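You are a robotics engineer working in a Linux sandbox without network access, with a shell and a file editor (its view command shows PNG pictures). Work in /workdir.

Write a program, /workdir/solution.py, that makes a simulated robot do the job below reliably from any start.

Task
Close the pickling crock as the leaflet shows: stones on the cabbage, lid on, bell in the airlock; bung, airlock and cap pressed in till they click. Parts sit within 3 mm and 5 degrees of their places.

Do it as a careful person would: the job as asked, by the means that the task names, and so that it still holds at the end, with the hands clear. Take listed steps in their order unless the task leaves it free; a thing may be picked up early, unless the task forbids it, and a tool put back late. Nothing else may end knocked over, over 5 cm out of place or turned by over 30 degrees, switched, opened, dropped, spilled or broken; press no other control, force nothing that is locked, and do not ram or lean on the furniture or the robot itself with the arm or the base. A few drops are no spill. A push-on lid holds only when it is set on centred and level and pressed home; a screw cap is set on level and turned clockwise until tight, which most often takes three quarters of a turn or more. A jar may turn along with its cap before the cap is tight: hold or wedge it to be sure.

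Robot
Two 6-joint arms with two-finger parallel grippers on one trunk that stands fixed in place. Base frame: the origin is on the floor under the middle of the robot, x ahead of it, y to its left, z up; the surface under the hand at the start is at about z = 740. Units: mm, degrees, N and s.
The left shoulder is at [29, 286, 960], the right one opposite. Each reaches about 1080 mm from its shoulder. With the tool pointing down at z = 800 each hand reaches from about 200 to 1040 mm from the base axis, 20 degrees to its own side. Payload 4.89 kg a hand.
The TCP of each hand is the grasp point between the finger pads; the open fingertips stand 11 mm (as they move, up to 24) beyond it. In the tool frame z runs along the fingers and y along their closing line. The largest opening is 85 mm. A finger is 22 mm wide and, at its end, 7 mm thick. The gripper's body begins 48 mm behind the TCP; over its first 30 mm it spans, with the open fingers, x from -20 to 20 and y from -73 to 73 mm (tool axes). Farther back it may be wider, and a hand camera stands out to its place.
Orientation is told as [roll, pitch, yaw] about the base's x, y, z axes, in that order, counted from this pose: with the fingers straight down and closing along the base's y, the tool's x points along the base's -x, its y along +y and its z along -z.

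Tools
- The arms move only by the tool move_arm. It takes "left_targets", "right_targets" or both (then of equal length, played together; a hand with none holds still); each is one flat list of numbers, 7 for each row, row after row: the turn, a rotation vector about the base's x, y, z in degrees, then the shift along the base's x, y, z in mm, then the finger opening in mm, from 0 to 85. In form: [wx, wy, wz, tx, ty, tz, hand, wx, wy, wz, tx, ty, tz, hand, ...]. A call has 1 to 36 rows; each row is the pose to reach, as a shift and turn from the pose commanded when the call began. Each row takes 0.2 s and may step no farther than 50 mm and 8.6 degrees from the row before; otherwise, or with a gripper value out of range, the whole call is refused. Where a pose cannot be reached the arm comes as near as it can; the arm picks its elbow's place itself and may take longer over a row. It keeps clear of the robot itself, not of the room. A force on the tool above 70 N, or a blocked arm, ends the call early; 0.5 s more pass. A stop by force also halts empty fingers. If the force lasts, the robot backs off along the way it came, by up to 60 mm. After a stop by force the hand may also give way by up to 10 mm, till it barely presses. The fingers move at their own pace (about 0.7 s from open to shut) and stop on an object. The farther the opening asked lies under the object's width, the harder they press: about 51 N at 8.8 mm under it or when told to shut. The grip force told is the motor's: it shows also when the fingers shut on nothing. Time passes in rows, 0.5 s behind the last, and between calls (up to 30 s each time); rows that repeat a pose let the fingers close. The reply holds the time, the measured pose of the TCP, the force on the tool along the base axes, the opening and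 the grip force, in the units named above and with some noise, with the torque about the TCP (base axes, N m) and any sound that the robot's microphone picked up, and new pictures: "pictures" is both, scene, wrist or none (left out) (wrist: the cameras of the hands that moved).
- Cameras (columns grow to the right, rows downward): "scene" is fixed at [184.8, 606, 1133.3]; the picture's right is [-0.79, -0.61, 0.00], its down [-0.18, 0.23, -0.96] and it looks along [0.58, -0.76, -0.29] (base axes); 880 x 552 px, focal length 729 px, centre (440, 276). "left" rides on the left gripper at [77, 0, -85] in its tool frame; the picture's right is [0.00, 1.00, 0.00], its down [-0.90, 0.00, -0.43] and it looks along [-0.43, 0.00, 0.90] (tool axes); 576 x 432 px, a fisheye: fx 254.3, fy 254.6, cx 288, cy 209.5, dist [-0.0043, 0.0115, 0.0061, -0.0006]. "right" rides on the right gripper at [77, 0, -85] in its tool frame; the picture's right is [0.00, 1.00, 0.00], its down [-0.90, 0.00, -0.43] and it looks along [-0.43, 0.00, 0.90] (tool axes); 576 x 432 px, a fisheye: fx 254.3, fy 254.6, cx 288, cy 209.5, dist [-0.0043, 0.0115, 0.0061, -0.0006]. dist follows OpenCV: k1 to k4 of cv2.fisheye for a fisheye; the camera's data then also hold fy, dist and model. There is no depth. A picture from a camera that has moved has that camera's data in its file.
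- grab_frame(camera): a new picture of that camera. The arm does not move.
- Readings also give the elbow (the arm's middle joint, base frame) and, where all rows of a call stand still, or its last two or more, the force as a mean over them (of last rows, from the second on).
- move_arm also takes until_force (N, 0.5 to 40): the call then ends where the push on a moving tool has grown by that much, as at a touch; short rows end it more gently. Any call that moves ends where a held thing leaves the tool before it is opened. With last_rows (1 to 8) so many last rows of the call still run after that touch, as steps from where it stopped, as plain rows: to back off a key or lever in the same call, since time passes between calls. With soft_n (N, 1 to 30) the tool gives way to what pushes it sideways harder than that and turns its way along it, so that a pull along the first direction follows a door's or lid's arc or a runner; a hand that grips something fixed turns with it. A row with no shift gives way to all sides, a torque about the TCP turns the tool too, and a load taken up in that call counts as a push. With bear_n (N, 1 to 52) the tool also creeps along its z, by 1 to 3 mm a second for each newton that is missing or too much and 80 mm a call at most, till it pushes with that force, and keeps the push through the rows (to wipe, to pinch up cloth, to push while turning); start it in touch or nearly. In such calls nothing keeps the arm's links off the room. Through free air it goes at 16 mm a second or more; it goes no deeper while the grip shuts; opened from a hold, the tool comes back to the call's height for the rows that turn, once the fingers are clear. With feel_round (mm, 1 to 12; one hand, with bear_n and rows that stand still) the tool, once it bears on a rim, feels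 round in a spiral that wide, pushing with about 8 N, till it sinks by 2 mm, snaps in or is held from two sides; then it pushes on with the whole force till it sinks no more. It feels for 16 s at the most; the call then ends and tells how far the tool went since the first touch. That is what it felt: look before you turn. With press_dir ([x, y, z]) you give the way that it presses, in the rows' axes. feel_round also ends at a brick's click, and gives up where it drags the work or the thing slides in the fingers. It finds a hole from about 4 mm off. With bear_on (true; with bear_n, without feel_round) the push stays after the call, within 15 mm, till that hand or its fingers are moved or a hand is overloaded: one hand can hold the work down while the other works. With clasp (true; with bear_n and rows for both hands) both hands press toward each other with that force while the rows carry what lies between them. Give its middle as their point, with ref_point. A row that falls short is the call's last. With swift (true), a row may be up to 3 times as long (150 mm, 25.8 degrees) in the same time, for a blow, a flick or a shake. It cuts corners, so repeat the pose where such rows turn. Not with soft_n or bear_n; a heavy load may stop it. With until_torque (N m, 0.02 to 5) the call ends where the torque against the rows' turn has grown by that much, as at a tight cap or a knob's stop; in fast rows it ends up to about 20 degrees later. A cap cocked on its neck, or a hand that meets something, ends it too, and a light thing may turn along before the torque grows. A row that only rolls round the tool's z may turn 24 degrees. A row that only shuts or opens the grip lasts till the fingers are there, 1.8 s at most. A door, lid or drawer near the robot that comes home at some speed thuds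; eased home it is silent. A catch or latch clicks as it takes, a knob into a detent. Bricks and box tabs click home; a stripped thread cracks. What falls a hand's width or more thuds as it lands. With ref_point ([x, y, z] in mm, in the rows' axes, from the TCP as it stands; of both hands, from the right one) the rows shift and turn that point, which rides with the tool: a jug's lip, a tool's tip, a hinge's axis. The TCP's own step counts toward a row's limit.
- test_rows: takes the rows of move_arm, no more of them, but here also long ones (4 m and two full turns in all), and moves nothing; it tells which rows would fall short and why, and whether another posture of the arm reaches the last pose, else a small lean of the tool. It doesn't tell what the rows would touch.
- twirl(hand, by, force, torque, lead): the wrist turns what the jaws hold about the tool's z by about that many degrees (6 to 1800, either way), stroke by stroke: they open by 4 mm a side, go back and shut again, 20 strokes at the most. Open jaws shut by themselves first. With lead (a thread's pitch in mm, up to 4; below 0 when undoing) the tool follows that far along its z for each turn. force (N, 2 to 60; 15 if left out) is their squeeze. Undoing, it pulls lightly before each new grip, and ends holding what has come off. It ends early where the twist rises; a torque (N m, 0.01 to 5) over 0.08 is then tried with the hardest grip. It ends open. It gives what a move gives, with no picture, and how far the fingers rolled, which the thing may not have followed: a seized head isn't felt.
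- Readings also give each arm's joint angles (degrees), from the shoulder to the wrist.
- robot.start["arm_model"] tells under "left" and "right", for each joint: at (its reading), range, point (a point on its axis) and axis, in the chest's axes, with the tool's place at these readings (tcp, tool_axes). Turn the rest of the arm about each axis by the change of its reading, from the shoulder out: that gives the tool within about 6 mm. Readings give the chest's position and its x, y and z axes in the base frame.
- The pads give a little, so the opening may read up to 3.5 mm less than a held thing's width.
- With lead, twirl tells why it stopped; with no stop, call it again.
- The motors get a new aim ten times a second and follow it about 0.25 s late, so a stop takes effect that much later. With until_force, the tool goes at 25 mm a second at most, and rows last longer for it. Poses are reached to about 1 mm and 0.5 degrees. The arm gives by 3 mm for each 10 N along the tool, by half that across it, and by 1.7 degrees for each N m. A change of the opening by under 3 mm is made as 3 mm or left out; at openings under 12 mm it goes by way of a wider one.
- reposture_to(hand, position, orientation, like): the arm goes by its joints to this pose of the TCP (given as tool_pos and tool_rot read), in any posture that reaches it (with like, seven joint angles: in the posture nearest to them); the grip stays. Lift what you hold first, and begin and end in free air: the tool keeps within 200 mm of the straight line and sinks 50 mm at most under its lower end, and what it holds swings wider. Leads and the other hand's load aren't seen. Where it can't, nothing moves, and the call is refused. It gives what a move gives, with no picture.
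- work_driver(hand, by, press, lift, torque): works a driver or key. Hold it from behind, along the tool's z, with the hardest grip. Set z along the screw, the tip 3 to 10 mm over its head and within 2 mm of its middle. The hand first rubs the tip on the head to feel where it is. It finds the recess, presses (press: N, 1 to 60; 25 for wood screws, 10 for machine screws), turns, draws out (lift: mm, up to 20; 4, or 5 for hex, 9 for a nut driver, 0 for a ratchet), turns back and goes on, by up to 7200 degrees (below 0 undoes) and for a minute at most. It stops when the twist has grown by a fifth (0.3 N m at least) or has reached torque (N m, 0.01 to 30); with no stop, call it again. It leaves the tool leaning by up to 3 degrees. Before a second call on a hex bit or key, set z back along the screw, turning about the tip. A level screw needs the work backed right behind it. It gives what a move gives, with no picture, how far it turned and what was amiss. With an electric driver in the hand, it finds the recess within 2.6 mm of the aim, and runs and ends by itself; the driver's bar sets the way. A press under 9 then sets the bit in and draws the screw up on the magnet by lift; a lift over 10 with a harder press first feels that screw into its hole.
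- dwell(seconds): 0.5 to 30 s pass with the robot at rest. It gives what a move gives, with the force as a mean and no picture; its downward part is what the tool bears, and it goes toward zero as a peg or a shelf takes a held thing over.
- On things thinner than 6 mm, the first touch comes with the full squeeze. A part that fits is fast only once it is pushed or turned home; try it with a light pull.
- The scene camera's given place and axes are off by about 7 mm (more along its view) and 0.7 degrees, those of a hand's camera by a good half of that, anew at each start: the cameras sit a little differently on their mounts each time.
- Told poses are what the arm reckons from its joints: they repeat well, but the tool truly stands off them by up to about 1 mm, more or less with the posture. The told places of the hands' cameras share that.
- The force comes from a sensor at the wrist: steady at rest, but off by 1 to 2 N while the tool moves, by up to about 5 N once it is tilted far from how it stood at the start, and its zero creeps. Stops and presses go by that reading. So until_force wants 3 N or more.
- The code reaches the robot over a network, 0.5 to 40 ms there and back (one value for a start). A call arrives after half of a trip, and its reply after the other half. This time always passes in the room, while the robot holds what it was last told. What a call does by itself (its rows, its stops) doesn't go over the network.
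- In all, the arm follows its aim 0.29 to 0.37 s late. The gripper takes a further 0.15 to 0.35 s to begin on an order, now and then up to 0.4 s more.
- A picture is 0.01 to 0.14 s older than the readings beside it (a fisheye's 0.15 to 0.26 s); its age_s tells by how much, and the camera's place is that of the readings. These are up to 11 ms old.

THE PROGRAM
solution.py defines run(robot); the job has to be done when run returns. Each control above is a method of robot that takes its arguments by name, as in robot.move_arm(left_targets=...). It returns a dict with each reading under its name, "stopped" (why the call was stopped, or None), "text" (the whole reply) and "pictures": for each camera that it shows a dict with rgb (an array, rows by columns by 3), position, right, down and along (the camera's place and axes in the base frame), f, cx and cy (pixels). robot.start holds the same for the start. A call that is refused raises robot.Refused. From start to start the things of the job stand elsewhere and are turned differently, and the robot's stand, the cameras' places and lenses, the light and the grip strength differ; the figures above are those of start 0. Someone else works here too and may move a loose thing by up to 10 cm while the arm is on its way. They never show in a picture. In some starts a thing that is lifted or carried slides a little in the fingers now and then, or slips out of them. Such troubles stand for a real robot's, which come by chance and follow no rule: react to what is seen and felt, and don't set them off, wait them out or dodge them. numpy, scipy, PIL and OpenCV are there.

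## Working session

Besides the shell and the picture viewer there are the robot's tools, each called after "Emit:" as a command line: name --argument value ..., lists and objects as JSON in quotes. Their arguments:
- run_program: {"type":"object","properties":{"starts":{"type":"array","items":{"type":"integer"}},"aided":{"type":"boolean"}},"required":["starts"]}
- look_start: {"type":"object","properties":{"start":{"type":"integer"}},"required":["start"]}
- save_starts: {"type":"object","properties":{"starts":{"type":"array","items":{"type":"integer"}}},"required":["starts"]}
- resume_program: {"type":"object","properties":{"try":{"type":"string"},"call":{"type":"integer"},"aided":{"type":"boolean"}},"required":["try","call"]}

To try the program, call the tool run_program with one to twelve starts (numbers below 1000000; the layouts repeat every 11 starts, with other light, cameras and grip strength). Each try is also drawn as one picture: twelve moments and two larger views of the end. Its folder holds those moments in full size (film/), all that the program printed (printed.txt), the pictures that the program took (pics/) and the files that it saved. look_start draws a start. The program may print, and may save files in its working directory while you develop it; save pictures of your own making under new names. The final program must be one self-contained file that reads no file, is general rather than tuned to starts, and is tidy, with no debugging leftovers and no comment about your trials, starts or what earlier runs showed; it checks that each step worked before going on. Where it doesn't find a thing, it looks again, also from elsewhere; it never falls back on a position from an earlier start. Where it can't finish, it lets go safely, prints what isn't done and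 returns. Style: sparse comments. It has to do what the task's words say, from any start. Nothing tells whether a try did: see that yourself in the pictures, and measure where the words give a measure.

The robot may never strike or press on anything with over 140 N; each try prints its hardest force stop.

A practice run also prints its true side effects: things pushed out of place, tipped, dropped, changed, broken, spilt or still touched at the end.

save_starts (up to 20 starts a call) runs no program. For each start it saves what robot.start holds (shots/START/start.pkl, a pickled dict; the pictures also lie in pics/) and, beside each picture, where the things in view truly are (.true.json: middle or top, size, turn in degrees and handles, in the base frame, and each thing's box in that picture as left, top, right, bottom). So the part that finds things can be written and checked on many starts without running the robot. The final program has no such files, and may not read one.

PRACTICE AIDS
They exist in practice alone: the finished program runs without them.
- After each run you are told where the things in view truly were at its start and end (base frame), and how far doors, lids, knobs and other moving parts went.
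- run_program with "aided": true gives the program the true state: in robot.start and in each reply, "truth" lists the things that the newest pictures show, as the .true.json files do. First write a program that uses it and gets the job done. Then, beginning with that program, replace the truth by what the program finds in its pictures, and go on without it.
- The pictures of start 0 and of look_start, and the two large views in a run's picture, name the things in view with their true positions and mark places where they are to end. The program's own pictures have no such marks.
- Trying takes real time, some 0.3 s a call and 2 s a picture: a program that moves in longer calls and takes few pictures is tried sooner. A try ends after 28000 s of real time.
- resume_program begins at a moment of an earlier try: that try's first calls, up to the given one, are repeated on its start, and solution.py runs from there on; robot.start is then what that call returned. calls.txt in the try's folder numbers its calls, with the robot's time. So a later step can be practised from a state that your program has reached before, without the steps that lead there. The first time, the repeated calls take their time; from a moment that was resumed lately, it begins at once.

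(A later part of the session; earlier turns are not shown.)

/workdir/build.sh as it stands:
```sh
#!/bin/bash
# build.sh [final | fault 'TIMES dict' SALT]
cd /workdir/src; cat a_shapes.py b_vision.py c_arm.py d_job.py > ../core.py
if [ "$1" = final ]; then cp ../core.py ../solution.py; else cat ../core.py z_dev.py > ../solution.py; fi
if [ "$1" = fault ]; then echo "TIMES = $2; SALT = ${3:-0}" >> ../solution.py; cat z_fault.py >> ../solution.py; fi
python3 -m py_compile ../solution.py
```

```bash
cd /workdir && sed -n 1,380p src/d_job.py
```

```text
# ---------------------------------------------------------------- choosing grasps

@dataclass
class Move:
    """An arm takes a thing, holding it at a pose in the tool frame, and brings it to a goal."""
    cost: float
    arm: Arm
    hold: np.ndarray
    opening: float
    goal: np.ndarray = None
    final: bool = True


@lru_cache(maxsize=None)
def pad_place(kind, angle, tilts, clear):
    """Where the fingertips best sit, from the pinch point, and how long a line the pads then hold.

    The fingers point at an angle to the thing's axis, and clear what it rests on at each of the tilts.
    """
    across, _, along = tool_pose([0, 0, 0], [0, -angle, 0])[:3, :3].T
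    tips = box(np.arange(-24, 24, 0.5), [0], np.arange(-24, 24, 0.5))
    for tilt in np.radians(tilts):
        up = np.array([-np.sign(angle) * np.sin(tilt), 0, np.cos(tilt)])
        level = (kind.points @ up).min() if tilt else kind.floor
        tips = tips[(tips + kind.pinch) @ up - PAD_HALF * abs(across @ up) >= level + clear]
    if not len(tips):
        return None, 0
    line = box([0], [0], np.arange(kind.floor + 0.5, kind.height) - kind.pinch[2])[:, None] - tips
    behind, aside = -line @ along, abs(line @ across)
    held = (np.clip((PAD_HALF - aside) / 5, 0, 1) * np.clip(behind / 3, 0, 1) * (behind < 24)).sum(0)
    best = (np.minimum(held, 18) - 0.15 * norm(tips - 10 * along, axis=1)).argmax()
    return tips[best], held[best]


def grasps(thing, goal_tilt):
    """Ways to pinch a thing that is to be put at a tilt: its pose in the tool frame, the width held, a cost."""
    kind, rest = thing.kind, thing.rest
    if rest % 180:
        down = heading(-thing.pose[2, :3])
        ways = [(down + back, sway, tilt) for back, tilt in ((0, rest), (180, -rest)) for sway in (0, -12, 12, -22, 22)]
    else:
        ways = [(roll, 0, rest) for roll in range(0, 360, 15 if kind.round else 90)]
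    for roll, sway, tilt in ways:
        endwise = not kind.round and roll % 180 > 0
        width = 38 if endwise else kind.width
        dip = (width / 2 + 11) * abs(np.sin(np.radians(sway)))
        for lean in (-55, -48, -40, -30, -15, 0, 15, 30, 38) if rest else (0, 8, 16, 24, 32):
            angle = wrap(lean + tilt)
            for clear, extra in ((1.8, 0), (9, 2))[:1 + (kind is AIRLOCK and not sway)]:
                tip, held = pad_place(kind, angle, (rest, goal_tilt), clear + dip)
                if held > 4:
                    tool = shift(kind.pinch) @ spin(roll + sway) @ aimed(tip, [0, 0, fingertip(width)], 0, angle)
                    awkward = 3 * endwise + (sway / 8) ** 2 + (lean / 22) ** 2 * (not rest)
                    yield inv(tool), width, extra + awkward + 0.7 * max(7 - held, 0)


def edge_grasps(stone):
    """Ways to pinch an overturned stone by its raised edge."""
    edge, pitch = (61, 90) if stone.pose[2, 1] > 0 else (13, -90)
    for roll, veer in product((0, 180), (0, -15, 15, -30, 30)):
        tool = shift([0, edge, 8]) @ spin(veer) @ turn([pitch, 0, 0]) @ spin(roll) @ shift([0, 0, -fingertip(16)])
        yield inv(tool), 16, abs(veer) / 10


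def stance_cost(arm, tool, cloud, heights, rise):
    """The cost of a hand's pose for reach and for room; None where it can't be taken."""
    if tool[2, 2] > -0.4:
        return None
    low, high = arm.posture(tool), arm.posture(raised(tool, rise))
    if not low or not high:
        return None
    body = np.vstack([apply(tool, cloud), low[1]])
    if heights.gap(body, 0) < 0.5 or low[1][:, 2].min() < TABLE + 25:
        return None
    tight = sum(cost for margin, cost in ((3, 8), (10, 4), (22, 1.5)) if heights.gap(body, margin) < 0.5)
    return max(low[0], high[0]) + tight


def hover(thing, tool, opening):
    """The tool pose from which the hand looks at a thing, drawn back from its grasp till it is clear."""
    back = UP - tool[:3, 1] * tool[2, 1]
    rise = thing.top + 14 - apply(tool, hand_points(opening))[:, 2].min()
    return shift(back * rise / back[2]) @ tool


def open_way(arm, tool, above, cloud, heights):
    """Whether a slanting way down to a grasp is free."""
    way = (above - tool)[:3, 3]
    poses = [shift(share * way) @ tool for share in (0.35, 0.7, 1)] if norm(way[:2]) > 2 else []
    return all(arm.posture(pose) and heights.gap(arm.body(pose, cloud), 5) > 3 for pose in poses)


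def pickups(thing, goal_tilt, arms, heights):
    moves = []
    for hold, width, cost in edge_grasps(thing) if thing.overturned else grasps(thing, goal_tilt):
        tool = thing.pose @ inv(hold)
        cost += 6 * sum(norm((tool - old)[:3, 3]) < 25 and norm(turn_between(tool, old)) < 25 for old in thing.balked)
        for arm in arms:
            ways = []
            for play, extra in ((22, 0), (12, 1.5), (7, 4)):
                cloud = hand_points(width + play)
                stance = stance_cost(arm, tool, cloud, heights, 50)
                if stance is not None and open_way(arm, tool, hover(thing, tool, width + play), cloud, heights):
                    ways.append(Move(cost + extra + stance, arm, hold, width + play))
                    if stance < 1.5:
                        break
            moves += sorted(ways, key=lambda move: move.cost)[:1]
    return sorted(moves, key=lambda move: move.cost)


def cheapest(picks, goals, heights, rise):
    """The cheapest pairing of a pickup with a goal; goals are (pose, cost), and seats cost nothing."""
    best = None
    for pick in picks:
        if best and pick.cost >= best.cost:
            break
        cloud = hand_points(pick.opening)
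        for goal, extra in goals:
            if abs(goal[2, 2]) < 0.5:
                goal = goal @ spin(heading(-goal[2, :3]) - heading(pick.hold[2, :3]))
            tool = goal @ inv(pick.hold)
            stance = stance_cost(pick.arm, tool, cloud, heights, rise)
            if stance is None:
                continue
            cost = pick.cost + extra + stance + 2 * (1 + tool[2, 2]) + 3 * (tool[2, 0] > 0.3) * (extra == 0)
            if not best or cost < best.cost:
                best = Move(cost, pick.arm, pick.hold, pick.opening, goal, final=extra == 0)
    return best


# ---------------------------------------------------------------- the job

class Job:
    def __init__(self, robot):
        self.arms = [Arm(robot, name, robot.start) for name in ('left', 'right')]
        self.crock, self.leaflet, self.holder, self.lid = Thing(CROCK), Thing(LEAFLET), Thing(HOLDER), Thing(LID)
        self.stones = [Thing(STONE), Thing(STONE)]
        self.steps = self.stones + [self.lid] + [Thing(kind) for kind in (BUNG, AIRLOCK, BELL, CAP)]
        self.things = [self.leaflet, self.crock, self.lid] + self.stones + [self.holder] + self.steps[3:]
        self.table = np.ones(Plan.SHAPE, np.float32)
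        self.bare = np.zeros(Plan.SHAPE, np.float32)

    def others(self, *left_out):
        return [thing for thing in self.things if thing.pose is not None and thing not in left_out]

    def nearest_arm(self, place):
        return min(self.arms, key=lambda arm: norm((arm.base - place)[:2]))

    def go(self, arm, goal):
        for other in self.arms:
            in_the_way = (other.tool[1, 3] - goal[1, 3]) * other.side < 620
            if other is not arm and in_the_way and norm((other.tool - other.home)[:3, 3]) > 30:
                self.go(other, other.home)
        stopped = arm.travel(goal, Heights(self.others(arm.load)))
        if stopped:
            raise Retry(f'the {arm.name} arm {stopped}')

    def look_at(self, arm, point, yaw, lean, distance, gap):
        """A picture of a point, taken with the hand a gap above everything."""
        pose = arm.in_reach(aimed(point, [15, 0, distance], arm.bearing(point) + yaw, lean))
        lack = gap - Heights(self.others()).gap(arm.body(pose, hand_points(85)), 35)
        arm.grip = 85.0
        self.go(arm, arm.in_reach(raised(pose, max(lack, 0))))
        return arm.look()

    # ------------------------------------------------------------ finding

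    def overview(self, nearer=False):
        """Pictures of the whole table from both hands."""
        spots = [(640, 130, 15), (560, -160, 15), (760, -30, 22)]
        if nearer:
            spots = [(x, y, 10) for y, xs in ((230, (540, 780)), (-20, (800, 560)), (-290, (560, 780))) for x in xs]
        views = []
        for arm in self.arms:
            arm.grip = 85.0
            for x, y, lean in spots:
                place = [arm.base[0] + x - 40, arm.base[1] + (y - 110 * (arm.side > 0)) * arm.side, TABLE + 330]
                self.go(arm, arm.in_reach(tool_pose(place, [0, -lean, 0])))
                views.append(arm.look())
            if arm is self.arms[0]:
                self.go(arm, arm.home)
        return views

    def map_table(self, views):
        """Keeps which cells are bare table, and which belong to the table at all."""
        self.bare = evidence(None, views, TABLE)
        grey = cv2.morphologyEx((self.bare > 0.5).astype(np.uint8), cv2.MORPH_OPEN, Plan.disc(40))
        outline = max(cv2.findContours(grey, cv2.RETR_EXTERNAL, cv2.CHAIN_APPROX_SIMPLE)[0], key=cv2.contourArea)
        self.table = cv2.fillConvexPoly(np.zeros(Plan.SHAPE, np.float32), cv2.convexHull(outline), 1)

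    def rests(self, thing, fallen):
        """Where and how a thing can rest: tilt, level and the cells allowed."""
        def around(other, radius):
            return norm(Plan.points(0)[..., :2] - other.middle[:2], axis=-1) < radius

        kind, free = thing.kind, self.table.copy()
        for other in self.others(thing):
            for part in other.parts * int(other.foot < TABLE + 10):
                Plan.paint(free, part, 0)
        tilts = kind.rests if fallen else kind.rests[:1]
        rests = [(tilt, 0, free) for tilt in tilts]
        if kind is AIRLOCK and self.holder.pose is not None:
            rests.append((0, HOLDER.height - 22, around(self.holder, 12)))
        if fallen and thing in self.steps and self.crock.pose is not None:
            hidden = [self.crock] + self.stones if self.lid.done else []
            supports = [other for other in self.others(thing, *hidden) if other.kind.colours and other.tilt < 20]
            for other in supports:
                level, radius = other.foot - TABLE + other.kind.face, other.kind.radius + kind.radius / 2
                rests += [(tilt, level, around(other, radius)) for tilt in tilts]
            rests += [(0, kind.seat, around(self.crock, 60 if kind is STONE else 10))] * (kind is not BELL)
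        return rests

    def blockers(self, thing):
        return [other for other in self.others(thing) if other is self.crock and thing.kind is not LEAFLET]

    def identify(self, thing, views):
        found = search(thing.kind, views, self.rests(thing, False), self.blockers(thing))
        least = {LEAFLET: 0.25, CROCK: 0.35}.get(thing.kind, SEEN + 0.05)
        thing.pose = next((seen.pose for seen, agree in found if agree > least), None)

    def survey(self):
        views = self.overview()
        for arm in self.arms:
            colour = table_colour([view for view in views if view.arm is arm])
            arm.grey, arm.balance = colour.mean(), (colour.mean() / colour).astype(np.float32)
        self.map_table(views)
        for thing in self.things[:6]:
            self.identify(thing, views)
        for arm in reversed(self.arms):
            self.calibrate(arm, [view for view in views if view.arm is arm])
        for thing in self.things:
            thing.pose = None
        for thing in self.things:
            self.identify(thing, views)
        for thing in self.things:
            if thing.pose is None and thing not in (self.leaflet, self.holder):
                self.relocate(thing)

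    def calibrate(self, arm, wide_views):
        """Looks at one thing from several sides to learn where the camera sits."""
        marks = [thing for thing in self.others() if thing.kind in (LID, STONE, HOLDER)]
        marks.sort(key=lambda thing: norm((thing.middle - arm.base)[:2]) - 120 * (thing.kind is LID))
        for mark in marks[:3]:
            views = [self.look_at(arm, mark.middle, *way, 25)
                     for way in ((-60, 0, 130), (0, 28, 130), (60, 0, 130), (0, 0, 210))]
            arm.mount = CAMERA_MOUNT
            near = [Thing(thing.kind, thing.pose) for thing in marks if norm(thing.middle - mark.middle) < 450]
            calibrate(arm, views + wide_views, near)
            closest = min(near, key=lambda thing: norm(thing.middle - mark.middle))
            if min(agreement(closest, [view]) for view in views) > 0.6:
                arm.calibrated = True
                return
        raise GiveUp(f'the {arm.name} camera could not be calibrated')

    def examine(self, thing, place, rests, yaw):
        """The likeliest sighting of a thing in close pictures of a place, and its agreement."""
        def ranked(sightings):
            new = [(seen, agree * (1 if norm((seen.middle - place)[:2]) < 150 else 0.5)) for seen, agree in sightings
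                   if all(norm(seen.middle - other.middle) > 14 for other in self.others(thing))]
            return sorted(new, key=lambda each: 0.12 * each[0].askew + 0.06 * (each[0].tilt > 170) - each[1])

        arm, point, blockers = self.nearest_arm(place), np.r_[place[:2], TABLE + 30], self.blockers(thing)
        views = [self.look_at(arm, point, yaw + side, lean, 170, 70) for side, lean in ((-55, 0), (0, 25), (55, 0))]
        found = search(thing.kind, views, rests, blockers)
        if thing in self.steps and not thing.done and all(agree < 0.8 for _, agree in ranked(found)):
            starts = [seen for seen, _ in ranked(found)[:3]]
            starts += [by_silhouette(thing.kind, views, place)] if thing.kind.colours else []
            found += [fit_askew(start, views, blockers) for start in starts]
        return next(iter(ranked(found)), (None, 0))

    def locate(self, thing, rests):
        """Looks for a thing round its last place, then all over the table; each lead is seen from close by."""
        for stage, yaw in enumerate((0, 20, -20)):
            leads, looked = self.others(*(other for other in self.things if other is not thing)), []
            if stage:
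                found = search(thing.kind, self.overview(nearer=stage == 2), rests, self.blockers(thing))
                leads = [seen for seen, _ in found]
            while leads and len(looked) < 4:
                place = leads.pop(0).middle
                if all(norm((place - old)[:2]) > 60 for old in looked):
                    looked.append(place)
                    seen, agree = self.examine(thing, place, rests, yaw)
                    if agree > SEEN + 0.1 and norm((seen.middle - place)[:2]) <= 80:
                        return seen
                    leads = [seen] * int(agree > 0.3) + leads
        raise GiveUp(f'the {thing.kind.name} was not found')

    def relocate(self, thing):
        seen = self.locate(thing, self.rests(thing, True))
        thing.pose, thing.askew = seen.pose, seen.askew
        if thing.kind in (BELL, CAP):
            self.tell_ends(thing)

    def tell_ends(self, thing):
        """Looks closely at one end of a cup, whose outline is much the same either way round."""
        arm, axis = self.nearest_arm(thing.middle), thing.pose[:3, 2]
        end = axis * np.sign(axis @ (UP + 0.3 * unit((arm.base - thing.middle) * [1, 1, 0])))
        yaw, lean = (0, 0) if end[2] > 0.8 else (wrap(heading(-end) - arm.bearing(thing.middle)), 30)
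        view = self.look_at(arm, thing.middle + end * thing.kind.height / 2, yaw, lean, 65, 15)
        if self.refresh(thing, view) and wrong_way_round(thing, view):
            thing.pose = thing.pose @ turn([180, 0, 0], thing.kind.middle)

    def refresh(self, thing, view, reach=10.0):
        """Measures a resting thing anew; False if it isn't where it was."""
        blockers = [view.arm.load] if view.arm.load else []
        if thing.kind is not CROCK and thing.foot < self.crock.top - 20:
            blockers.append(self.crock)
        if thing.kind is LID:
            blockers += [other for other in self.built() if other.kind.seat > LID.seat]
        fitted, agree = slide(thing, [view], reach, blockers)
        if norm(fitted.middle - thing.middle) > 3:
            fitted, agree = slide(fitted, [view], reach, blockers)
        if agree > SEEN:
            thing.pose = fitted.pose
        return agree > SEEN

    def base(self):
        return self.lid if self.lid.done else self.crock

    def built(self):
        return [thing for thing in self.others() if thing.done or thing is self.crock]

    def refresh_base(self, view):
        """Measures the crock, by its lid once that is on; False if it isn't where it was."""
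        base = Thing(self.base().kind, self.base().pose)
        found = self.refresh(base, view)
        if found:
            self.move_built(base)
        return found

    def move_built(self, base):
        way = shift((base.middle - self.base().middle) * [1, 1, 0])
        for thing in self.built():
            thing.pose = way @ thing.pose

    def view_crock(self, arm):
        """A picture of the crock from above; it is looked for if it has been moved."""
        for _ in range(3):
            base = self.base()
            top = np.r_[base.middle[:2], max(thing.top for thing in self.built())]
            poses = [aimed(top, [25, 0, 100], arm.bearing(top) - 8, lean) for lean in (0, 10, 20, 30)]
            arm.grip = 85.0
            self.go(arm, next((pose for pose in poses if arm.posture(pose)), arm.in_reach(poses[-1])))
            view = arm.look()
            if self.refresh_base(view):
                return view
            self.move_built(self.locate(base, [(0, base.kind.seat, self.table)]))
        raise GiveUp('the crock was not found')

    def seen_in_seat(self, thing, view):
        """Whether a thing shows at or near its seat; it keeps the pose in which it was seen."""
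        kind = thing.kind
        seat = Thing(BELL_TOP if kind is BELL else kind, self.seat_near(thing, thing.pose))
        seen, agree = slide(seat, [view], 8, [self.crock] * (kind is STONE), 4)
        if agree > SEEN + 0.1:
            thing.pose, thing.askew = seen.pose, False
        return agree > SEEN + 0.1

    def off_seat(self, thing):
        return thing.middle - apply(self.seat_near(thing, thing.pose), thing.kind.middle)

    def sits_well(self, thing):
        turned = norm(turn_between(self.seat_near(thing, thing.pose), thing.pose))
        return norm(self.off_seat(thing)) < thing.kind.play and turned < 3.5

    # ------------------------------------------------------------ planning

    def seats(self, thing):
        """The poses that a thing may have in the closed crock."""
        place = shift(np.r_[self.base().pose[:2, 3], TABLE + thing.kind.seat])
        for other in self.stones:
            if thing.kind is STONE and other is not thing and other.done:
                return [place @ spin(heading(other.pose[:3, 0]) + 180)]
        return [place @ spin(yaw) for yaw in range(0, 360, 15)]

    def seat_near(self, thing, pose):
        """The seat that is turned most like a pose."""
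        seats = self.seats(thing)
        if len(seats) == 1:
```

```bash
cd /workdir && sed -n 380,740p src/d_job.py; cat src/z_dev.py src/z_fault.py
```

```text
        if len(seats) == 1:
            return seats[0]
        return frame((turn(swing(pose[:3, 2], UP)) @ pose)[:3, :3], seats[0][:3, 3])

    def room(self, heights, allowed=True):
        """How far each cell is from any thing and from the table's edge."""
        free = ((heights.maps[0] <= TABLE) & (self.table > 0) & allowed).astype(np.uint8)
        return cv2.distanceTransform(cv2.morphologyEx(free, cv2.MORPH_CLOSE, Plan.disc(5)), cv2.DIST_L2, 3) * Plan.CELL

    def spots(self, thing, heights):
        """Bare places on the table that both arms reach, the handiest first."""
        room = self.room(heights, self.bare > 0.6)[2::4, 2::4] - thing.kind.radius
        places = Plan.points(TABLE, 4)
        far = np.max([norm((places - arm.base)[..., :2], axis=-1) for arm in self.arms], 0)
        worth = np.minimum(room, 110) - 0.6 * np.maximum(far - 700, 0) - 0.05 * norm(places - thing.middle, axis=-1)
        worth[(room < 25) | (far > 880)] = -np.inf
        spots = []
        while len(spots) < 3 and np.isfinite(worth.max()):
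            spots.append(places[np.unravel_index(worth.argmax(), worth.shape)])
            worth[norm(places - spots[-1], axis=-1) < 90] = -np.inf
        return spots

    def plan(self, thing):
        """The next move: straight into the crock, or else to lie handier on the table."""
        kind = thing.kind
        fitted = [other for other in self.built() if kind in (STONE, BELL) or other.kind in (AIRLOCK, BELL)]
        around, over = Heights(self.others(thing)), Heights(self.others(thing, *fitted))
        seats = [(raised(seat, 18 * (kind is BELL)), 0) for seat in self.seats(thing)]
        rise = kind.entry - (seats[0][0][2, 3] - TABLE) + 22

        def into_crock(start):
            if not (kind is BELL and start.rest or kind is LID and start.top > self.crock.top):
                return cheapest(pickups(start, 0, self.arms, around), seats, over, rise)

        moves = [into_crock(thing)]
        if moves[0] and moves[0].cost < 6:
            return moves[0]
        spots = self.spots(thing, around)
        tilts = [tilt for tilt in kind.rests if tilt <= thing.rest]
        for tilt in [36 * np.sign(thing.pose[2, 1])] if thing.overturned else tilts:
            stops = []
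            for spot in spots:
                onward = None
                for yaw in range(0, 360, 30):
                    stop = Thing(kind, resting(kind, tilt, spot, yaw))
                    if yaw == 0 or not kind.round or tilt % 180:
                        onward = into_crock(stop)
                    if onward or tilt < thing.tilt - 40:
                        stops.append((stop.pose, onward.cost + 3 if onward else 30))
            moves.append(cheapest(pickups(thing, tilt, self.arms, around), stops, around, 50))
        return min(filter(None, moves), key=lambda move: move.cost, default=None)

    def shoves(self, thing):
        """Ways to push a thing along the table with shut fingers: cost, arm, first and last tool pose."""
        before, during = Heights(self.others()), Heights(self.others(thing))
        room, cloud = self.room(during), hand_points(0)
        for direction in range(0, 360, 20):
            way, side = spin(direction)[:3, :2].T
            ahead = room[tuple(Plan.cells(thing.middle + np.outer([0, 30, 60, 90], way)).T)]
            if ahead.min() < ahead[0] - 5 or ahead[-1] < 35:
                continue
            back = thing.middle - (((thing.middle - np.vstack(thing.parts)) @ way).max() + 18) * way
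            for arm, yaw, lean, aside in product(self.arms, (0, 90, 180, 270), (-35, -18, 0, 18, 35), (-10, 0, 10)):
                first = aimed(back + aside * side, [0, 0, fingertip(0)], direction + yaw, lean)
                first = raised(first, TABLE + 3 - apply(first, cloud)[:, 2].min())
                costs = [stance_cost(arm, shift(run * way) @ first, cloud, during if run else before, 50)
                         for run in (0, 25, 50, 75, 105)]
                if None not in costs:
                    cost = max(costs) + abs(aside) / 5 + 4 * way[0] - min(ahead[-1], 100) / 10
                    yield cost, arm, first, shift(105 * way) @ first

    # ------------------------------------------------------------ handling

    def pick(self, thing, move):
        def grasp():
            return thing.pose @ inv(move.hold)

        arm, name = move.arm, thing.kind.name
        arm.grip = move.opening
        self.go(arm, hover(thing, grasp(), move.opening))
        if not self.refresh(thing, arm.look(), 14):
            raise Retry(f'the {name} is not where it was')
        above = hover(thing, grasp(), move.opening)
        if norm((above - arm.tool)[:2, 3]) > 2.5 or norm(turn_between(arm.tool, above)) > 2:
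            arm.straight(above)
        thing.balked.append(grasp())
        if arm.straight(grasp(), 4.5, until_force=6):
            raise Retry(f'the fingers met something on the way to the {name}')
        if not self.refresh(thing, arm.look()):
            raise Retry(f'the {name} is not between the fingers')
        if not arm.at(grasp(), 1.2, 1.5):
            arm.straight(grasp(), 3, until_force=6)
        if not arm.at(grasp(), 5, 5):
            raise Retry(f'the fingers did not get round the {name}')
        arm.set_grip(0)
        if arm.opening < 6:
            raise Retry(f'the fingers missed the {name}')
        hold = inv(arm.tool) @ thing.pose
        hold[1, 3] = move.hold[1, 3]
        hold[:3, :3] = (turn(turn_between(move.hold, hold) * [0, 1, 0]) @ move.hold)[:3, :3]
        arm.load, arm.hold = thing, hold
        thing.askew, thing.balked = False, []

    def shove(self, thing):
        """Pushes a thing that the fingers can't get round toward open room."""
        options = list(self.shoves(thing)) if thing.foot < TABLE + 8 else []
        if not options:
            raise GiveUp(f'there is no way to take the {thing.kind.name} as it lies')
        _, arm, first, last = min(options, key=lambda option: option[0])
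        arm.grip, thing.balked = 0, []
        self.go(arm, hover(thing, first, 0))
        if not arm.straight(first, 4.5, until_force=6):
            arm.straight(last, 4.5, until_force=9)
        arm.straight(hover(thing, arm.tool, 0))
        raise Retry(f'the {thing.kind.name} had to be pushed clear')

    def check_hold(self, arm, view):
        """Measures how the load sits in the fingers."""
        thing, axes = arm.load, arm.tool[:3, :3]
        if arm.opening < 6:
            raise Retry(f'the {thing.kind.name} has slipped out')
        pads = apply(arm.tool, [0, 0, fingertip(arm.opening) - 6])
        steady, agree = fit(thing, [view], [1, 0.5, 0.25, 0.15, 0.25, 0.15], 5, axes, pads)
        starts = [thing]
        if agree < 0.6:
            starts += [Thing(thing.kind, raised(turn(axes[:, 1] * pitch, pads) @ thing.pose, -drop))
                       for drop in (0, 6, 12) for pitch in (-30, -15, 0, 15, 30)]
        slid, slid_agree = max((fit(start, [view], [5, 0.5, 5, 0.3, 4, 0.3], 16, axes, pads) for start in starts),
                               key=lambda each: each[1])
        if max(agree, slid_agree) < SEEN:
            raise Retry(f'the {thing.kind.name} does not show between the fingers')
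        thing.pose = slid.pose if slid_agree > agree + 0.1 else steady.pose
        arm.hold = inv(arm.tool) @ thing.pose

    def let_go(self, arm, play=14):
        arm.set_grip((arm.load.kind.width if arm.opening < 6 else arm.opening) + play)
        arm.load = None

    def set_down(self, thing, move):
        arm = move.arm
        self.go(arm, raised(move.goal, 25) @ inv(arm.hold))
        self.check_hold(arm, arm.look())
        arm.straight(raised(move.goal, 9) @ inv(arm.hold), 8)
        arm.lower(16, 3.5, slow=11)
        self.let_go(arm)
        thing.pose = move.goal
        arm.straight(hover(thing, arm.tool, arm.opening))
        if not self.refresh(thing, arm.look(), 14):
            raise Retry(f'the {thing.kind.name} did not stay where it was put')

    def fit_in(self, thing, move):
        """Brings the load over its seat, lowers it in and lets go."""
        def above():
            return raised(self.seat_near(thing, move.goal), kind.entry - kind.seat + 7) @ inv(arm.hold)

        arm, kind = move.arm, thing.kind
        self.go(arm, above())
        for aside in ((0, 0), (-1.3, 0), (1.3, 0), (0, 1.3), (0, -1.3), (-2.6, 0), (2.6, 0)):
            for _ in range(3):
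                view = arm.look()
                self.check_hold(arm, view)
                if kind is not LID and not self.refresh_base(view):
                    raise Retry('the crock is not where it was')
                goal = shift(apply(spin(tool_angles(arm.tool)[2]), [*aside, 0])) @ above()
                if norm((goal @ arm.hold - thing.pose)[:2, 3]) < 1.5 and norm(turn_between(arm.tool, goal)) < 1:
                    break
                arm.straight(goal, 8)
            if self.lower_in(arm, thing, (goal @ arm.hold - thing.pose)[:2, 3]):
                return
            arm.straight(above(), 8)
        raise Retry(f'the {kind.name} does not go in')

    def lower_in(self, arm, thing, aside):
        """Lowers the load onto its seat; False where it stands on the rim."""
        kind = thing.kind
        if kind is BELL:
            depth = apply(arm.tool, hand_points(arm.opening))[:, 2].min() - TABLE - kind.entry - 2
            if arm.lower(depth, 3, aside, slow=3) and thing.pose[2, 3] > TABLE + kind.seat + 26:
                return False
            self.let_go(arm, 6)
            return True
        force = 10 if kind is CAP else 4
        depth = thing.pose[2, 3] - TABLE - kind.seat + 2 + force / 2
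        arm.lower(depth, force, aside, slow=min(depth, 8 + force / 2))
        if arm.opening < 6:
            raise Retry(f'the {kind.name} slipped out')
        if thing.pose[2, 3] - TABLE - kind.seat > 4.5:
            return False
        if kind.clicks:
            arm.press(32)
        self.let_go(arm)
        thing.clicked = kind.clicks and arm.clicked
        return True

    def push_home(self, thing):
        """Presses a part in from above with the fingertips."""
        opening = {BUNG: 13, AIRLOCK: 27, CAP: 24}[thing.kind]
        top = np.r_[self.base().pose[:2, 3], TABLE + thing.kind.seat + thing.kind.height + 12]
        options = []
        for arm in self.arms:
            for lean in (0, 12, 24, 36):
                tool = aimed(top, [PAD_HALF * (lean > 0), 0, fingertip(opening)], arm.bearing(top), lean)
                if arm.posture(raised(tool, 20)):
                    options.append((arm.posture(tool)[0] + lean / 12, arm, tool))
        if not options:
            raise GiveUp(f'the {thing.kind.name} is out of reach')
        _, arm, tool = min(options, key=lambda option: option[0])
        arm.grip = opening
        self.go(arm, tool)
        if not arm.lower(17, 4, slow=12):
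            raise Retry(f'the {thing.kind.name} is not on its seat')
        arm.press(52)
        arm.straight(raised(arm.tool, 25))
        thing.clicked = arm.clicked
        if not thing.clicked:
            raise Retry(f'the {thing.kind.name} did not click')

    def centre_bell(self, bell):
        """Slides the bell to the middle under the shut fingertips; their twist keeps it from tipping."""
        for _ in range(3):
            way = -self.off_seat(bell) * [1, 1, 0]
            top = apply(self.seats(bell)[0], [0, 0, BELL.entry - BELL.seat + 12]) - way / 2
            tools = {arm: aimed(top, [0, 0, fingertip(0)], arm.bearing(top) - 24, 0) for arm in self.arms}
            able = [arm for arm, tool in tools.items() if arm.posture(tool)]
            if norm(way) < 1.5 or not able:
                break
            arm = min(able, key=lambda arm: norm((arm.tool - tools[arm])[:3, 3]))
            arm.grip = 0
            self.go(arm, tools[arm])
            if arm.lower(22, 3, slow=8):
                arm.nudge([0, 0, -1])
                arm.command([np.r_[0, 0, 48 - abs(a), way * (48 + a) / 96] for a in range(-42, 49, 6)])
            arm.straight(raised(arm.tool, 20), 5)
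            if not self.inspect(bell, arm):
                raise Retry('the bell is not in its place')
        if norm(self.off_seat(bell)) > 3:
            print('The bell could not be brought within 3 mm of its place.')

    def inspect(self, thing, arm):
        """Lifts the open hand off a thing and looks whether it sits in its place."""
        kind = thing.kind
        top = apply(self.seat_near(thing, thing.pose), [0, 0, max(kind.height, kind.entry - kind.seat)])
        arm.straight(raised(arm.tool, max(top[2] + 14 - apply(arm.tool, hand_points(arm.opening))[:, 2].min(), 0)))
        arm.grip = 85.0
        _, pitch, yaw = tool_angles(arm.tool)
        for aside, distance in ((35 * (kind is BELL), 75), (50, 110)):
            arm.straight(arm.in_reach(aimed(top, [aside, 0, distance], yaw, -pitch)), 35)
            view = arm.look()
            if kind is not LID:
                self.refresh_base(view)
            if self.seen_in_seat(thing, view) and self.sits_well(thing) or thing.clicked:
                return True
        return False

    def check_stones(self, arm):
        """Looks that both stones still lie in their places, before the lid hides them."""
        view = self.view_crock(arm)
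        seen = [self.seen_in_seat(stone, view) for stone in self.stones]
        for stone, shows in zip(self.stones, seen):
            stone.done = shows and self.sits_well(stone)
        if not all(stone.done for stone in self.stones):
            raise Retry('a stone has shifted')

    def put_back(self, arm):
        """Sets the load down, on a bare part of the table if it can, and lets go."""
        thing = arm.load
        if arm.opening > 6:
            heights = Heights(self.others(thing))
            stops = [(resting(thing.kind, tilt, spot, yaw), 1 + tilt / 30) for spot in self.spots(thing, heights)
                     for tilt in thing.kind.rests for yaw in range(0, 360, 30)]
            move = cheapest([Move(0, arm, arm.hold, arm.opening + 14)], stops, heights, 50)
            if move:
                self.go(arm, raised(move.goal, 25) @ inv(arm.hold))
            arm.lower(thing.foot - TABLE + 8, 3.5)
        self.let_go(arm)

    def free_hands(self):
        for arm in self.arms:
            if arm.load:
                self.put_back(arm)
            if arm.grip == 0:
                arm.set_grip(50)
            if arm.tool[2, 3] < TABLE + 220:
                arm.straight(arm.in_reach(raised(arm.tool, 60)))

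    def recover(self, thing):
        """Frees the hands after a step went wrong, and finds the crock and the thing again."""
        self.free_hands()
        if thing is not self.lid:
            view = self.view_crock(self.nearest_arm(self.crock.middle))
            for other in self.stones:
                if thing.kind is STONE and other.done and self.seen_in_seat(other, view):
                    other.done = self.sits_well(other)
            if thing.kind is not STONE and not thing.balked and self.seen_in_seat(thing, view):
                return
        self.relocate(thing)

    def place(self, thing):
        """Brings a thing into its seat, by way of the table if need be."""
        for _ in range(5):
            move = self.plan(thing)
            if thing is self.lid and move and move.final:
                self.check_stones(move.arm)
                move = self.plan(thing)
            if not move or len(thing.balked) > 2 and thing.foot < TABLE + 8:
                self.shove(thing)
            self.pick(thing, move)
            if move.final:
                self.fit_in(thing, move)
                if not self.inspect(thing, move.arm):
                    raise Retry(f'the {thing.kind.name} is not in its place')
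                return
            self.set_down(thing, move)
        raise Retry(f'the {thing.kind.name} could not be brought to hand')

    def install(self, thing):
        if thing.kind in (STONE, LID) or not self.sits_well(thing):
            self.place(thing)
        if thing.kind.clicks and not thing.clicked:
            self.push_home(thing)
        if thing.kind is BELL:
            self.centre_bell(thing)
        thing.done = True

    def work(self):
        self.survey()
        upset, troubles = None, 0
        while not all(thing.done for thing in self.steps):
            try:
                if upset:
                    self.recover(upset)
                upset = next(thing for thing in self.steps if not thing.done)
                self.install(upset)
                upset = None
            except Retry as trouble:
                troubles += 1
                if troubles > 20:
                    raise
                print(f'Trying again: {trouble}.')

    def withdraw(self):
        for _ in range(3):
            try:
                self.free_hands()
                for arm in self.arms:
                    self.go(arm, arm.home)
                return
            except Retry as trouble:
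                print(f'While withdrawing: {trouble}.')


def run(robot):
    job = Job(robot)
    for stage in (job.work, job.withdraw):
        try:
            stage()
        except Exception as reason:
            print(f'Stopped: {reason}.')
    left = [thing.kind.name for thing in job.steps if not thing.done]
    print('Not done: ' + ', '.join(left) + '.' if left else 'The crock is closed.')


# ---- development shim
import pickle as _pk, time as _time, traceback as _tb, sys as _sys
_NAMES = {'crock': 'pickling crock', 'stone': 'pickling stone', 'lid': 'oak lid', 'bung': 'bored bung', 'airlock': 'airlock', 'bell': 'float bell', 'cap': 'airlock cap', 'holder': 'airlock holder', 'leaflet': 'leaflet'}
_S = {'truth': [], 'clock': 0, 'n': 0, 'tr': {}}
def _say(*a): print('%3d %5.1f' % (_S['n'], _S['clock']), *a)
class _Rec:
    def __init__(s, robot):
        s.r = robot; s.start = robot.start; s.Refused = robot.Refused; s.log = []
    def __getattr__(s, name):
        def call(**kw):
            r = getattr(s.r, name)(**kw); _S['n'] += 1
            s.log.append((name, kw, {k: ({c: dict(p, rgb=None) for c, p in v.items()} if k == 'pictures' else v) for k, v in r.items()}))
            _S['clock'] = r.get('clock', _S['clock'])
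            if name == 'grab_frame': _S['truth'] = r.get('truth') or []
            if name == 'move_arm':
                odd = [l for l in r['text'].split('\n') if not l.startswith(('clock', 'left_', 'right_', 'chest', 'left j', 'right j', 'stopped'))]
                st = r['stopped']
                if odd or (st and 'as was asked' not in st): _say('   !!', (st or '')[:200], [o[:160] for o in odd])
            return r
        return call
def _err(thing):
    if thing.pose is None: return 'none'
    T = [t for t in _S['truth'] if t['name'] == _NAMES[thing.kind.name]]
    s = '%s %s t%.1f' % (thing.kind.name, thing.middle.round(1).tolist(), thing.tilt)
    if T:
        t = min(T, key=lambda t: norm(thing.middle - t['centre']))
        s += ' err %s T%s' % ((thing.middle - t['centre']).round(1).tolist(), t['tilt'])
        if thing.kind is STONE: s += ' dyaw %.1f' % wrap(heading(thing.pose[:3, 0]) - t['yaw'])
    return s
def _trace(owner, name, fmt):
    f = getattr(owner, name)
    def g(*a, **k):
        t = _time.process_time(); r = f(*a, **k)
        m = fmt(r, *a, **k)
        if m: _say(name, m, '(%.1fs)' % (_time.process_time() - t) if _time.process_time() - t > 1.5 else '')
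        return r
    setattr(owner, name, staticmethod(g) if isinstance(vars(owner).get(name), staticmethod) else g)
_me = _sys.modules.get(__name__)
_fit = fit
def fit(*a, **k):
    r = _fit(*a, **k); _S.setdefault('q', []).append(round(float(r[1]), 2)); return r
def _q(n=1): return 'q%s' % _S.get('q', [])[-n:]
def _mv(m): return '%s %s cost %.1f open %.0f place %s %s' % (m.arm.name, 'final' if m.final else 'RELAY', m.cost, m.opening, (m.goal @ inv(m.hold))[:3, 3].round().tolist(), tool_angles(m.goal @ inv(m.hold)).round().tolist())
_trace(Job, 'plan', lambda r, s, t: '%s pick %s %s' % (t.kind.name, tool_angles(t.pose @ inv(r.hold)).round().tolist(), _mv(r)) if r else 'NO PLAN')
_trace(Job, 'identify', lambda r, s, t, v: '%s q%.2f' % (_err(t), agreement(t, best_views(t, v, 2), s.blockers(t)) if t.pose is not None else 0))
_trace(Job, 'examine', lambda r, s, t, place, *a: 'at %s: %s q%.2f %s' % (place[:2].round(), _err(r[0]), r[1], 'ASKEW' * r[0].askew) if r[0] else 'nothing')
_trace(Job, 'tell_ends', lambda r, s, t: _err(t))
_trace(Job, 'refresh', lambda r, s, t, *a, **k: '%s %s %s' % (r, _err(t), _q()))
_trace(Job, 'calibrate', lambda r, s, arm, v: '%s %s %s' % (arm.name, (arm.mount - CAMERA_MOUNT)[:3, 3].round(1), turn_between(CAMERA_MOUNT, arm.mount).round(2)))
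_trace(Job, 'check_hold', lambda r, s, arm, v: '%s %s w%.1f' % (_err(arm.load), _q(2), arm.opening))
_trace(Job, 'pick', lambda r, s, t, m: 'w%.1f f%.0f F%s' % (m.arm.opening, m.arm.read('finger_force'), m.arm.force))
_trace(Job, 'inspect', lambda r, s, t, arm: '%s off %s' % (r, (t.middle - apply(s.seat_near(t, t.pose), t.kind.middle)).round(1)))
_trace(Job, 'seen_in_seat', lambda r, s, t, v: '%s %s %s' % (r, _err(t), _q()))
_trace(Arm, 'press', lambda r, arm, most: '%s F%s z%.1f' % (arm.clicked, arm.force, arm.tool[2, 3]))
_trace(Arm, 'lower', lambda r, arm, *a, **k: '%s F%s foot-seat %s' % (bool(r), arm.force, '%.1f' % (arm.load.pose[2, 3] - TABLE - arm.load.kind.seat) if arm.load else ''))
def _loud(f):
    def g(*a):
        try: return f(*a)
        except (GiveUp, Retry): raise
        except Exception: print(_tb.format_exc()); raise
    return g
Job.work = _loud(Job.work); Job.withdraw = _loud(Job.withdraw)
_run = run
def run(robot):
    rec = _Rec(robot)
    import io, contextlib
    buf = io.StringIO()
    try:
        with contextlib.redirect_stdout(buf): _run(rec)
    except Exception: _tb.print_exc(file=buf)
    finally:
        if type(robot).__name__ == 'Replay': print(buf.getvalue())
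        else:
            open('log.txt', 'w').write(buf.getvalue())
            print('\n'.join(l for l in buf.getvalue().split('\n') if l and (not l[:3].strip().isdigit() or '!!' in l and 'snap' not in l)))
        if type(robot).__name__ != 'Replay': _pk.dump((dict(robot.start, pictures={}), rec.log), open('rec.pkl', 'wb'))

# ---- practice only: the fingers open on the way, once for each thing
_follow = Arm.follow
def _faulty(self, poses, **options):
    t = self.load
    if 'rng' not in _S: _S['rng'] = np.random.default_rng(int(abs(sum(self.robot.start['left_tool_pos']) * 1000 + self.robot.start['right_tool_pos'][0] * 77)) + SALT); _S['dropped'] = []
    if t and _sys._getframe(1).f_code.co_name == 'travel' and _S['dropped'].count(t) < TIMES.get(t.kind.name, 0) and len(poses) >= 6:
        _S['dropped'].append(t)
        run = np.cumsum([norm((b - a)[:3, 3]) for a, b in zip([self.tool] + poses, poses)])
        k = int(np.clip(np.searchsorted(run, _S['rng'].uniform(50, 280)), 2, min(len(poses) - 1, 30)))
        start = self.tool; poses = (poses + [poses[-1]] * 3)[:k + 3]
        rows = [[*turn_between(start, p), *(p - start)[:3, 3], 0 if i < k else min(self.opening + 30, 85)] for i, p in enumerate(poses)]
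        if max(norm(r[:3]) for r in rows) < 170:
            self.readings = self.robot.move_arm(**{self.name + '_targets': [float(x) for r in rows for x in r]})
            t.pose = self.tool @ self.hold
            self.command([np.r_[0, 0, 0, 0, 0, 0]] * 3)
            _say('INJECTED', t.kind.name, 'row', k, t.middle.round())
            return 'let the held thing go'
    return _follow(self, poses, **options)
Arm.follow = _faulty
```

```bash
cd /workdir && cat t_survey.py t_han.py && nproc && ./build.sh && (time python3 t_survey.py '027*' | grep ^runs)
```

```text
from rv import *
import time, os
def survey(d,cal):
    V,log,st=load(d)
    class R: start=pickle.load(open('shots/0/start.pkl','rb'))
    job=Job(R); views=[V[k] for k in sorted(V)[:6]]
    if not cal:
        for v in views: v.arm.mount=CAMERA_MOUNT; v.arm.calibrated=False
    job.map_table(views)
    truth=[t for v in views for t in v.truth]
    if not truth:
        from t_plan import truth as tr
        truth=tr(int(d.split('start')[1]))
    out=[]
    for th in job.things[:int(os.environ.get("NT",10 if cal else 6))]:
        job.identify(th,views)
        if th.pose is not None:
            T=[t for t in truth if N.get(t['name'])==th.kind.name]
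            e=min(norm((th.middle-t['centre'])[:2]) for t in T) if T else -1
            out.append('%s %.1f q%.2f'%(th.kind.name,e,agreement(th,best_views(th,views,2),job.blockers(th)))+(' %s %.0f'%((th.middle-T[0]['centre']).round(),wrap(heading(th.pose[:3,0])-T[0]['yaw']-90)) if th.kind is LEAFLET and T else ''))
        else: out.append(th.kind.name.upper()+' MISS')
    print(d,cal,' | '.join(out))
if __name__=='__main__':
  for d in sorted(sum([glob.glob('runs/'+p) for p in sys.argv[1:]],[])):
    for cal in (0,1): survey(d,cal)
from rv import *
for d in sorted(glob.glob('runs/017*')+glob.glob('runs/018*')):
    V,log,st=load(d); seen=set()
    for l in open(d+'/log.txt'):
        m=re.match(r' *(\d+) +[\d.]+ examine at \[ *(\S+) +(\S+)\]: stone \[(.*?)\].* T(\d+)',l)
        if m:
            place=np.array(eval(m[4])); key=tuple((place[:2]//15).tolist())
            if key in seen: continue
            seen.add(key)
            views=[V[i] for i in sorted(V) if i<=int(m[1])][-3:]; bl=[t for v in views for t in true_things(v,'crock')][:1]
            s=by_silhouette(STONE,views,place); f,q=fit(s,views,[15,15,15,12,12,15],10,blockers=bl)
            print(d[5:],m[1],'T'+m[5],'t%.0f q%.2f'%(f.tilt,q),' '.join('%.2f:%.2f'%(f.pose[:3,2]@unit(v.eye-f.middle),agreement(Thing(HANDLE,f.pose),[v],bl)) for v in views))
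2
runs/027_start43 0 leaflet -1.0 q0.43 | crock 1.5 q0.61 | lid 3.4 q0.86 | stone 5.3 q0.77 | stone 4.4 q0.78 | holder 3.9 q0.99
runs/027_start43 1 leaflet -1.0 q0.61 | crock 0.8 q0.91 | lid 0.3 q0.85 | stone 1.4 q0.64 | stone 3.3 q0.78 | holder 0.4 q0.99 | bung 1.2 q0.79 | airlock 0.3 q0.65 | bell 0.8 q1.00 | cap 0.6 q0.88
runs/027_start44 0 leaflet 27.0 q0.21 [-26.  -6.  -1.] -0 | crock 3.1 q0.35 | lid 3.8 q0.41 | stone 3.4 q0.53 | stone 3.2 q0.92 | holder 2.2 q0.85
runs/027_start44 1 leaflet 27.5 q0.54 [-27.  -3.  -1.] 0 | crock 0.3 q0.91 | lid 0.7 q0.90 | stone 1.0 q0.92 | stone 1.4 q0.88 | holder 0.4 q0.93 | bung 0.7 q0.84 | airlock 2.4 q0.63 | bell 1.3 q1.00 | cap 0.2 q0.90
runs/027_start45 0 leaflet -1.0 q0.44 | crock 3.3 q0.55 | lid 3.6 q0.90 | stone 7.1 q0.71 | stone 5.3 q0.61 | holder 2.5 q0.64
runs/027_start45 1 leaflet -1.0 q0.61 | crock 0.6 q0.93 | lid 0.8 q0.89 | stone 0.7 q0.92 | stone 0.9 q0.83 | holder 0.4 q0.98 | bung 0.4 q0.86 | airlock 1.2 q0.72 | bell 1.2 q1.00 | cap 0.3 q0.97
runs/027_start46 0 leaflet -1.0 q0.45 | crock 7.2 q0.65 | lid 5.3 q0.78 | stone 3.3 q0.96 | stone 4.3 q0.98 | holder 4.5 q0.99
runs/027_start46 1 leaflet -1.0 q0.52 | crock 0.4 q0.84 | lid 0.5 q0.91 | stone 0.5 q0.98 | stone 1.5 q0.94 | holder 0.5 q0.99 | bung 1.0 q0.95 | airlock 0.6 q0.62 | bell 1.1 q0.83 | cap 0.3 q0.95
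runs/027_start47 0 leaflet -1.0 q0.49 | crock 7.5 q0.85 | lid 7.4 q0.81 | stone 9.3 q0.88 | stone 7.3 q0.88 | holder 5.0 q0.78
runs/027_start47 1 leaflet -1.0 q0.46 | crock 0.4 q0.87 | lid 1.0 q0.82 | stone 0.5 q0.87 | stone 1.9 q0.89 | holder 0.7 q0.99 | bung 0.6 q0.93 | airlock 2.0 q0.60 | bell 0.7 q1.00 | cap 1.4 q0.99
runs/027_start48 0 leaflet 26.6 q0.64 [-26.  -7.  -1.] 0 | crock 6.5 q0.78 | lid 3.4 q0.84 | stone 6.1 q0.95 | stone 7.5 q0.79 | holder 4.3 q0.99
runs/027_start48 1 leaflet 28.3 q0.71 [-28.  -2.  -1.] 1 | crock 1.6 q0.87 | lid 0.4 q0.89 | stone 0.9 q0.96 | stone 2.1 q0.84 | holder 1.2 q0.99 | bung 0.3 q0.81 | airlock 1.4 q0.81 | bell 1.2 q1.00 | cap 1.6 q0.98
runs/027_start49 0 leaflet 23.4 q0.62 [-23.  -3.  -1.] -0 | crock 4.7 q0.85 | lid 4.7 q0.89 | stone 6.6 q0.89 | stone 7.7 q0.83 | holder 6.8 q0.86
runs/027_start49 1 leaflet 27.6 q0.64 [-27.   3.  -1.] -0 | crock 0.1 q0.92 | lid 1.1 q0.88 | stone 2.1 q0.91 | stone 0.8 q0.84 | holder 0.7 q0.96 | bung 1.2 q0.99 | airlock 1.7 q0.66 | bell 0.4 q0.95 | cap 0.2 q0.98
runs/027_start50 0 leaflet 24.0 q0.61 [-24.  -2.  -1.] -0 | crock 5.0 q0.68 | lid 6.3 q0.76 | stone 7.9 q0.85 | stone 10.0 q0.66 | holder 7.1 q0.90
runs/027_start50 1 leaflet 26.9 q0.59 [-27.   2.  -1.] -0 | crock 0.7 q0.89 | lid 0.7 q0.93 | stone 0.9 q0.82 | stone 1.0 q0.81 | holder 0.3 q0.98 | bung 1.0 q0.89 | airlock 1.4 q0.62 | bell 0.4 q1.00 | cap 1.0 q0.98
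runs/027_start51 0 leaflet -1.0 q0.56 | crock 5.6 q0.69 | lid 3.8 q0.56 | stone 5.4 q0.65 | stone 4.7 q0.84 | holder 5.2 q0.80
runs/027_start51 1 leaflet -1.0 q0.63 | crock 1.1 q0.85 | lid 1.1 q0.84 | stone 0.8 q0.95 | stone 1.4 q0.84 | holder 1.2 q0.99 | bung 1.0 q0.90 | airlock 2.4 q0.71 | bell 1.7 q1.00 | cap 1.9 q0.89
runs/027_start52 0 leaflet -1.0 q0.23 | crock 6.5 q0.92 | lid 6.2 q0.81 | stone 9.3 q0.57 | stone 8.2 q0.81 | holder 7.6 q1.00
runs/027_start52 1 leaflet -1.0 q0.31 | crock 0.5 q0.92 | lid 0.3 q0.89 | stone 1.3 q0.94 | stone 0.9 q0.81 | holder 1.0 q1.00 | bung 0.3 q0.86 | airlock 2.2 q0.67 | bell 1.9 q1.00 | cap 0.5 q0.93
runs/027_start53 0 leaflet 22.7 q0.51 [-21.  -9.  -1.] -1 | crock 9.5 q0.47 | lid 8.4 q0.67 | stone 8.6 q0.57 | stone 3.4 q0.48 | holder 1.0 q0.62
runs/027_start53 1 leaflet 27.1 q0.67 [-27.  -2.  -1.] -0 | crock 1.0 q0.91 | lid 0.5 q0.91 | stone 1.3 q0.81 | stone 2.8 q0.78 | holder 0.8 q1.00 | bung 1.0 q0.87 | airlock 1.5 q0.70 | bell 0.1 q1.00 | cap 0.6 q0.96
runs/027_start54 0 leaflet -1.0 q0.34 | crock 4.3 q0.90 | lid 4.8 q0.82 | stone 6.1 q0.70 | stone 6.3 q0.60 | holder 3.4 q0.98
runs/027_start54 1 leaflet -1.0 q0.64 | crock 0.9 q0.90 | lid 0.4 q0.82 | stone 1.2 q0.85 | stone 1.8 q0.77 | holder 0.6 q0.99 | bung 0.7 q0.87 | airlock 0.6 q0.73 | bell 0.3 q1.00 | cap 0.5 q0.86
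real	2m40.095s
user	2m41.504s
sys	0m1.830s
```

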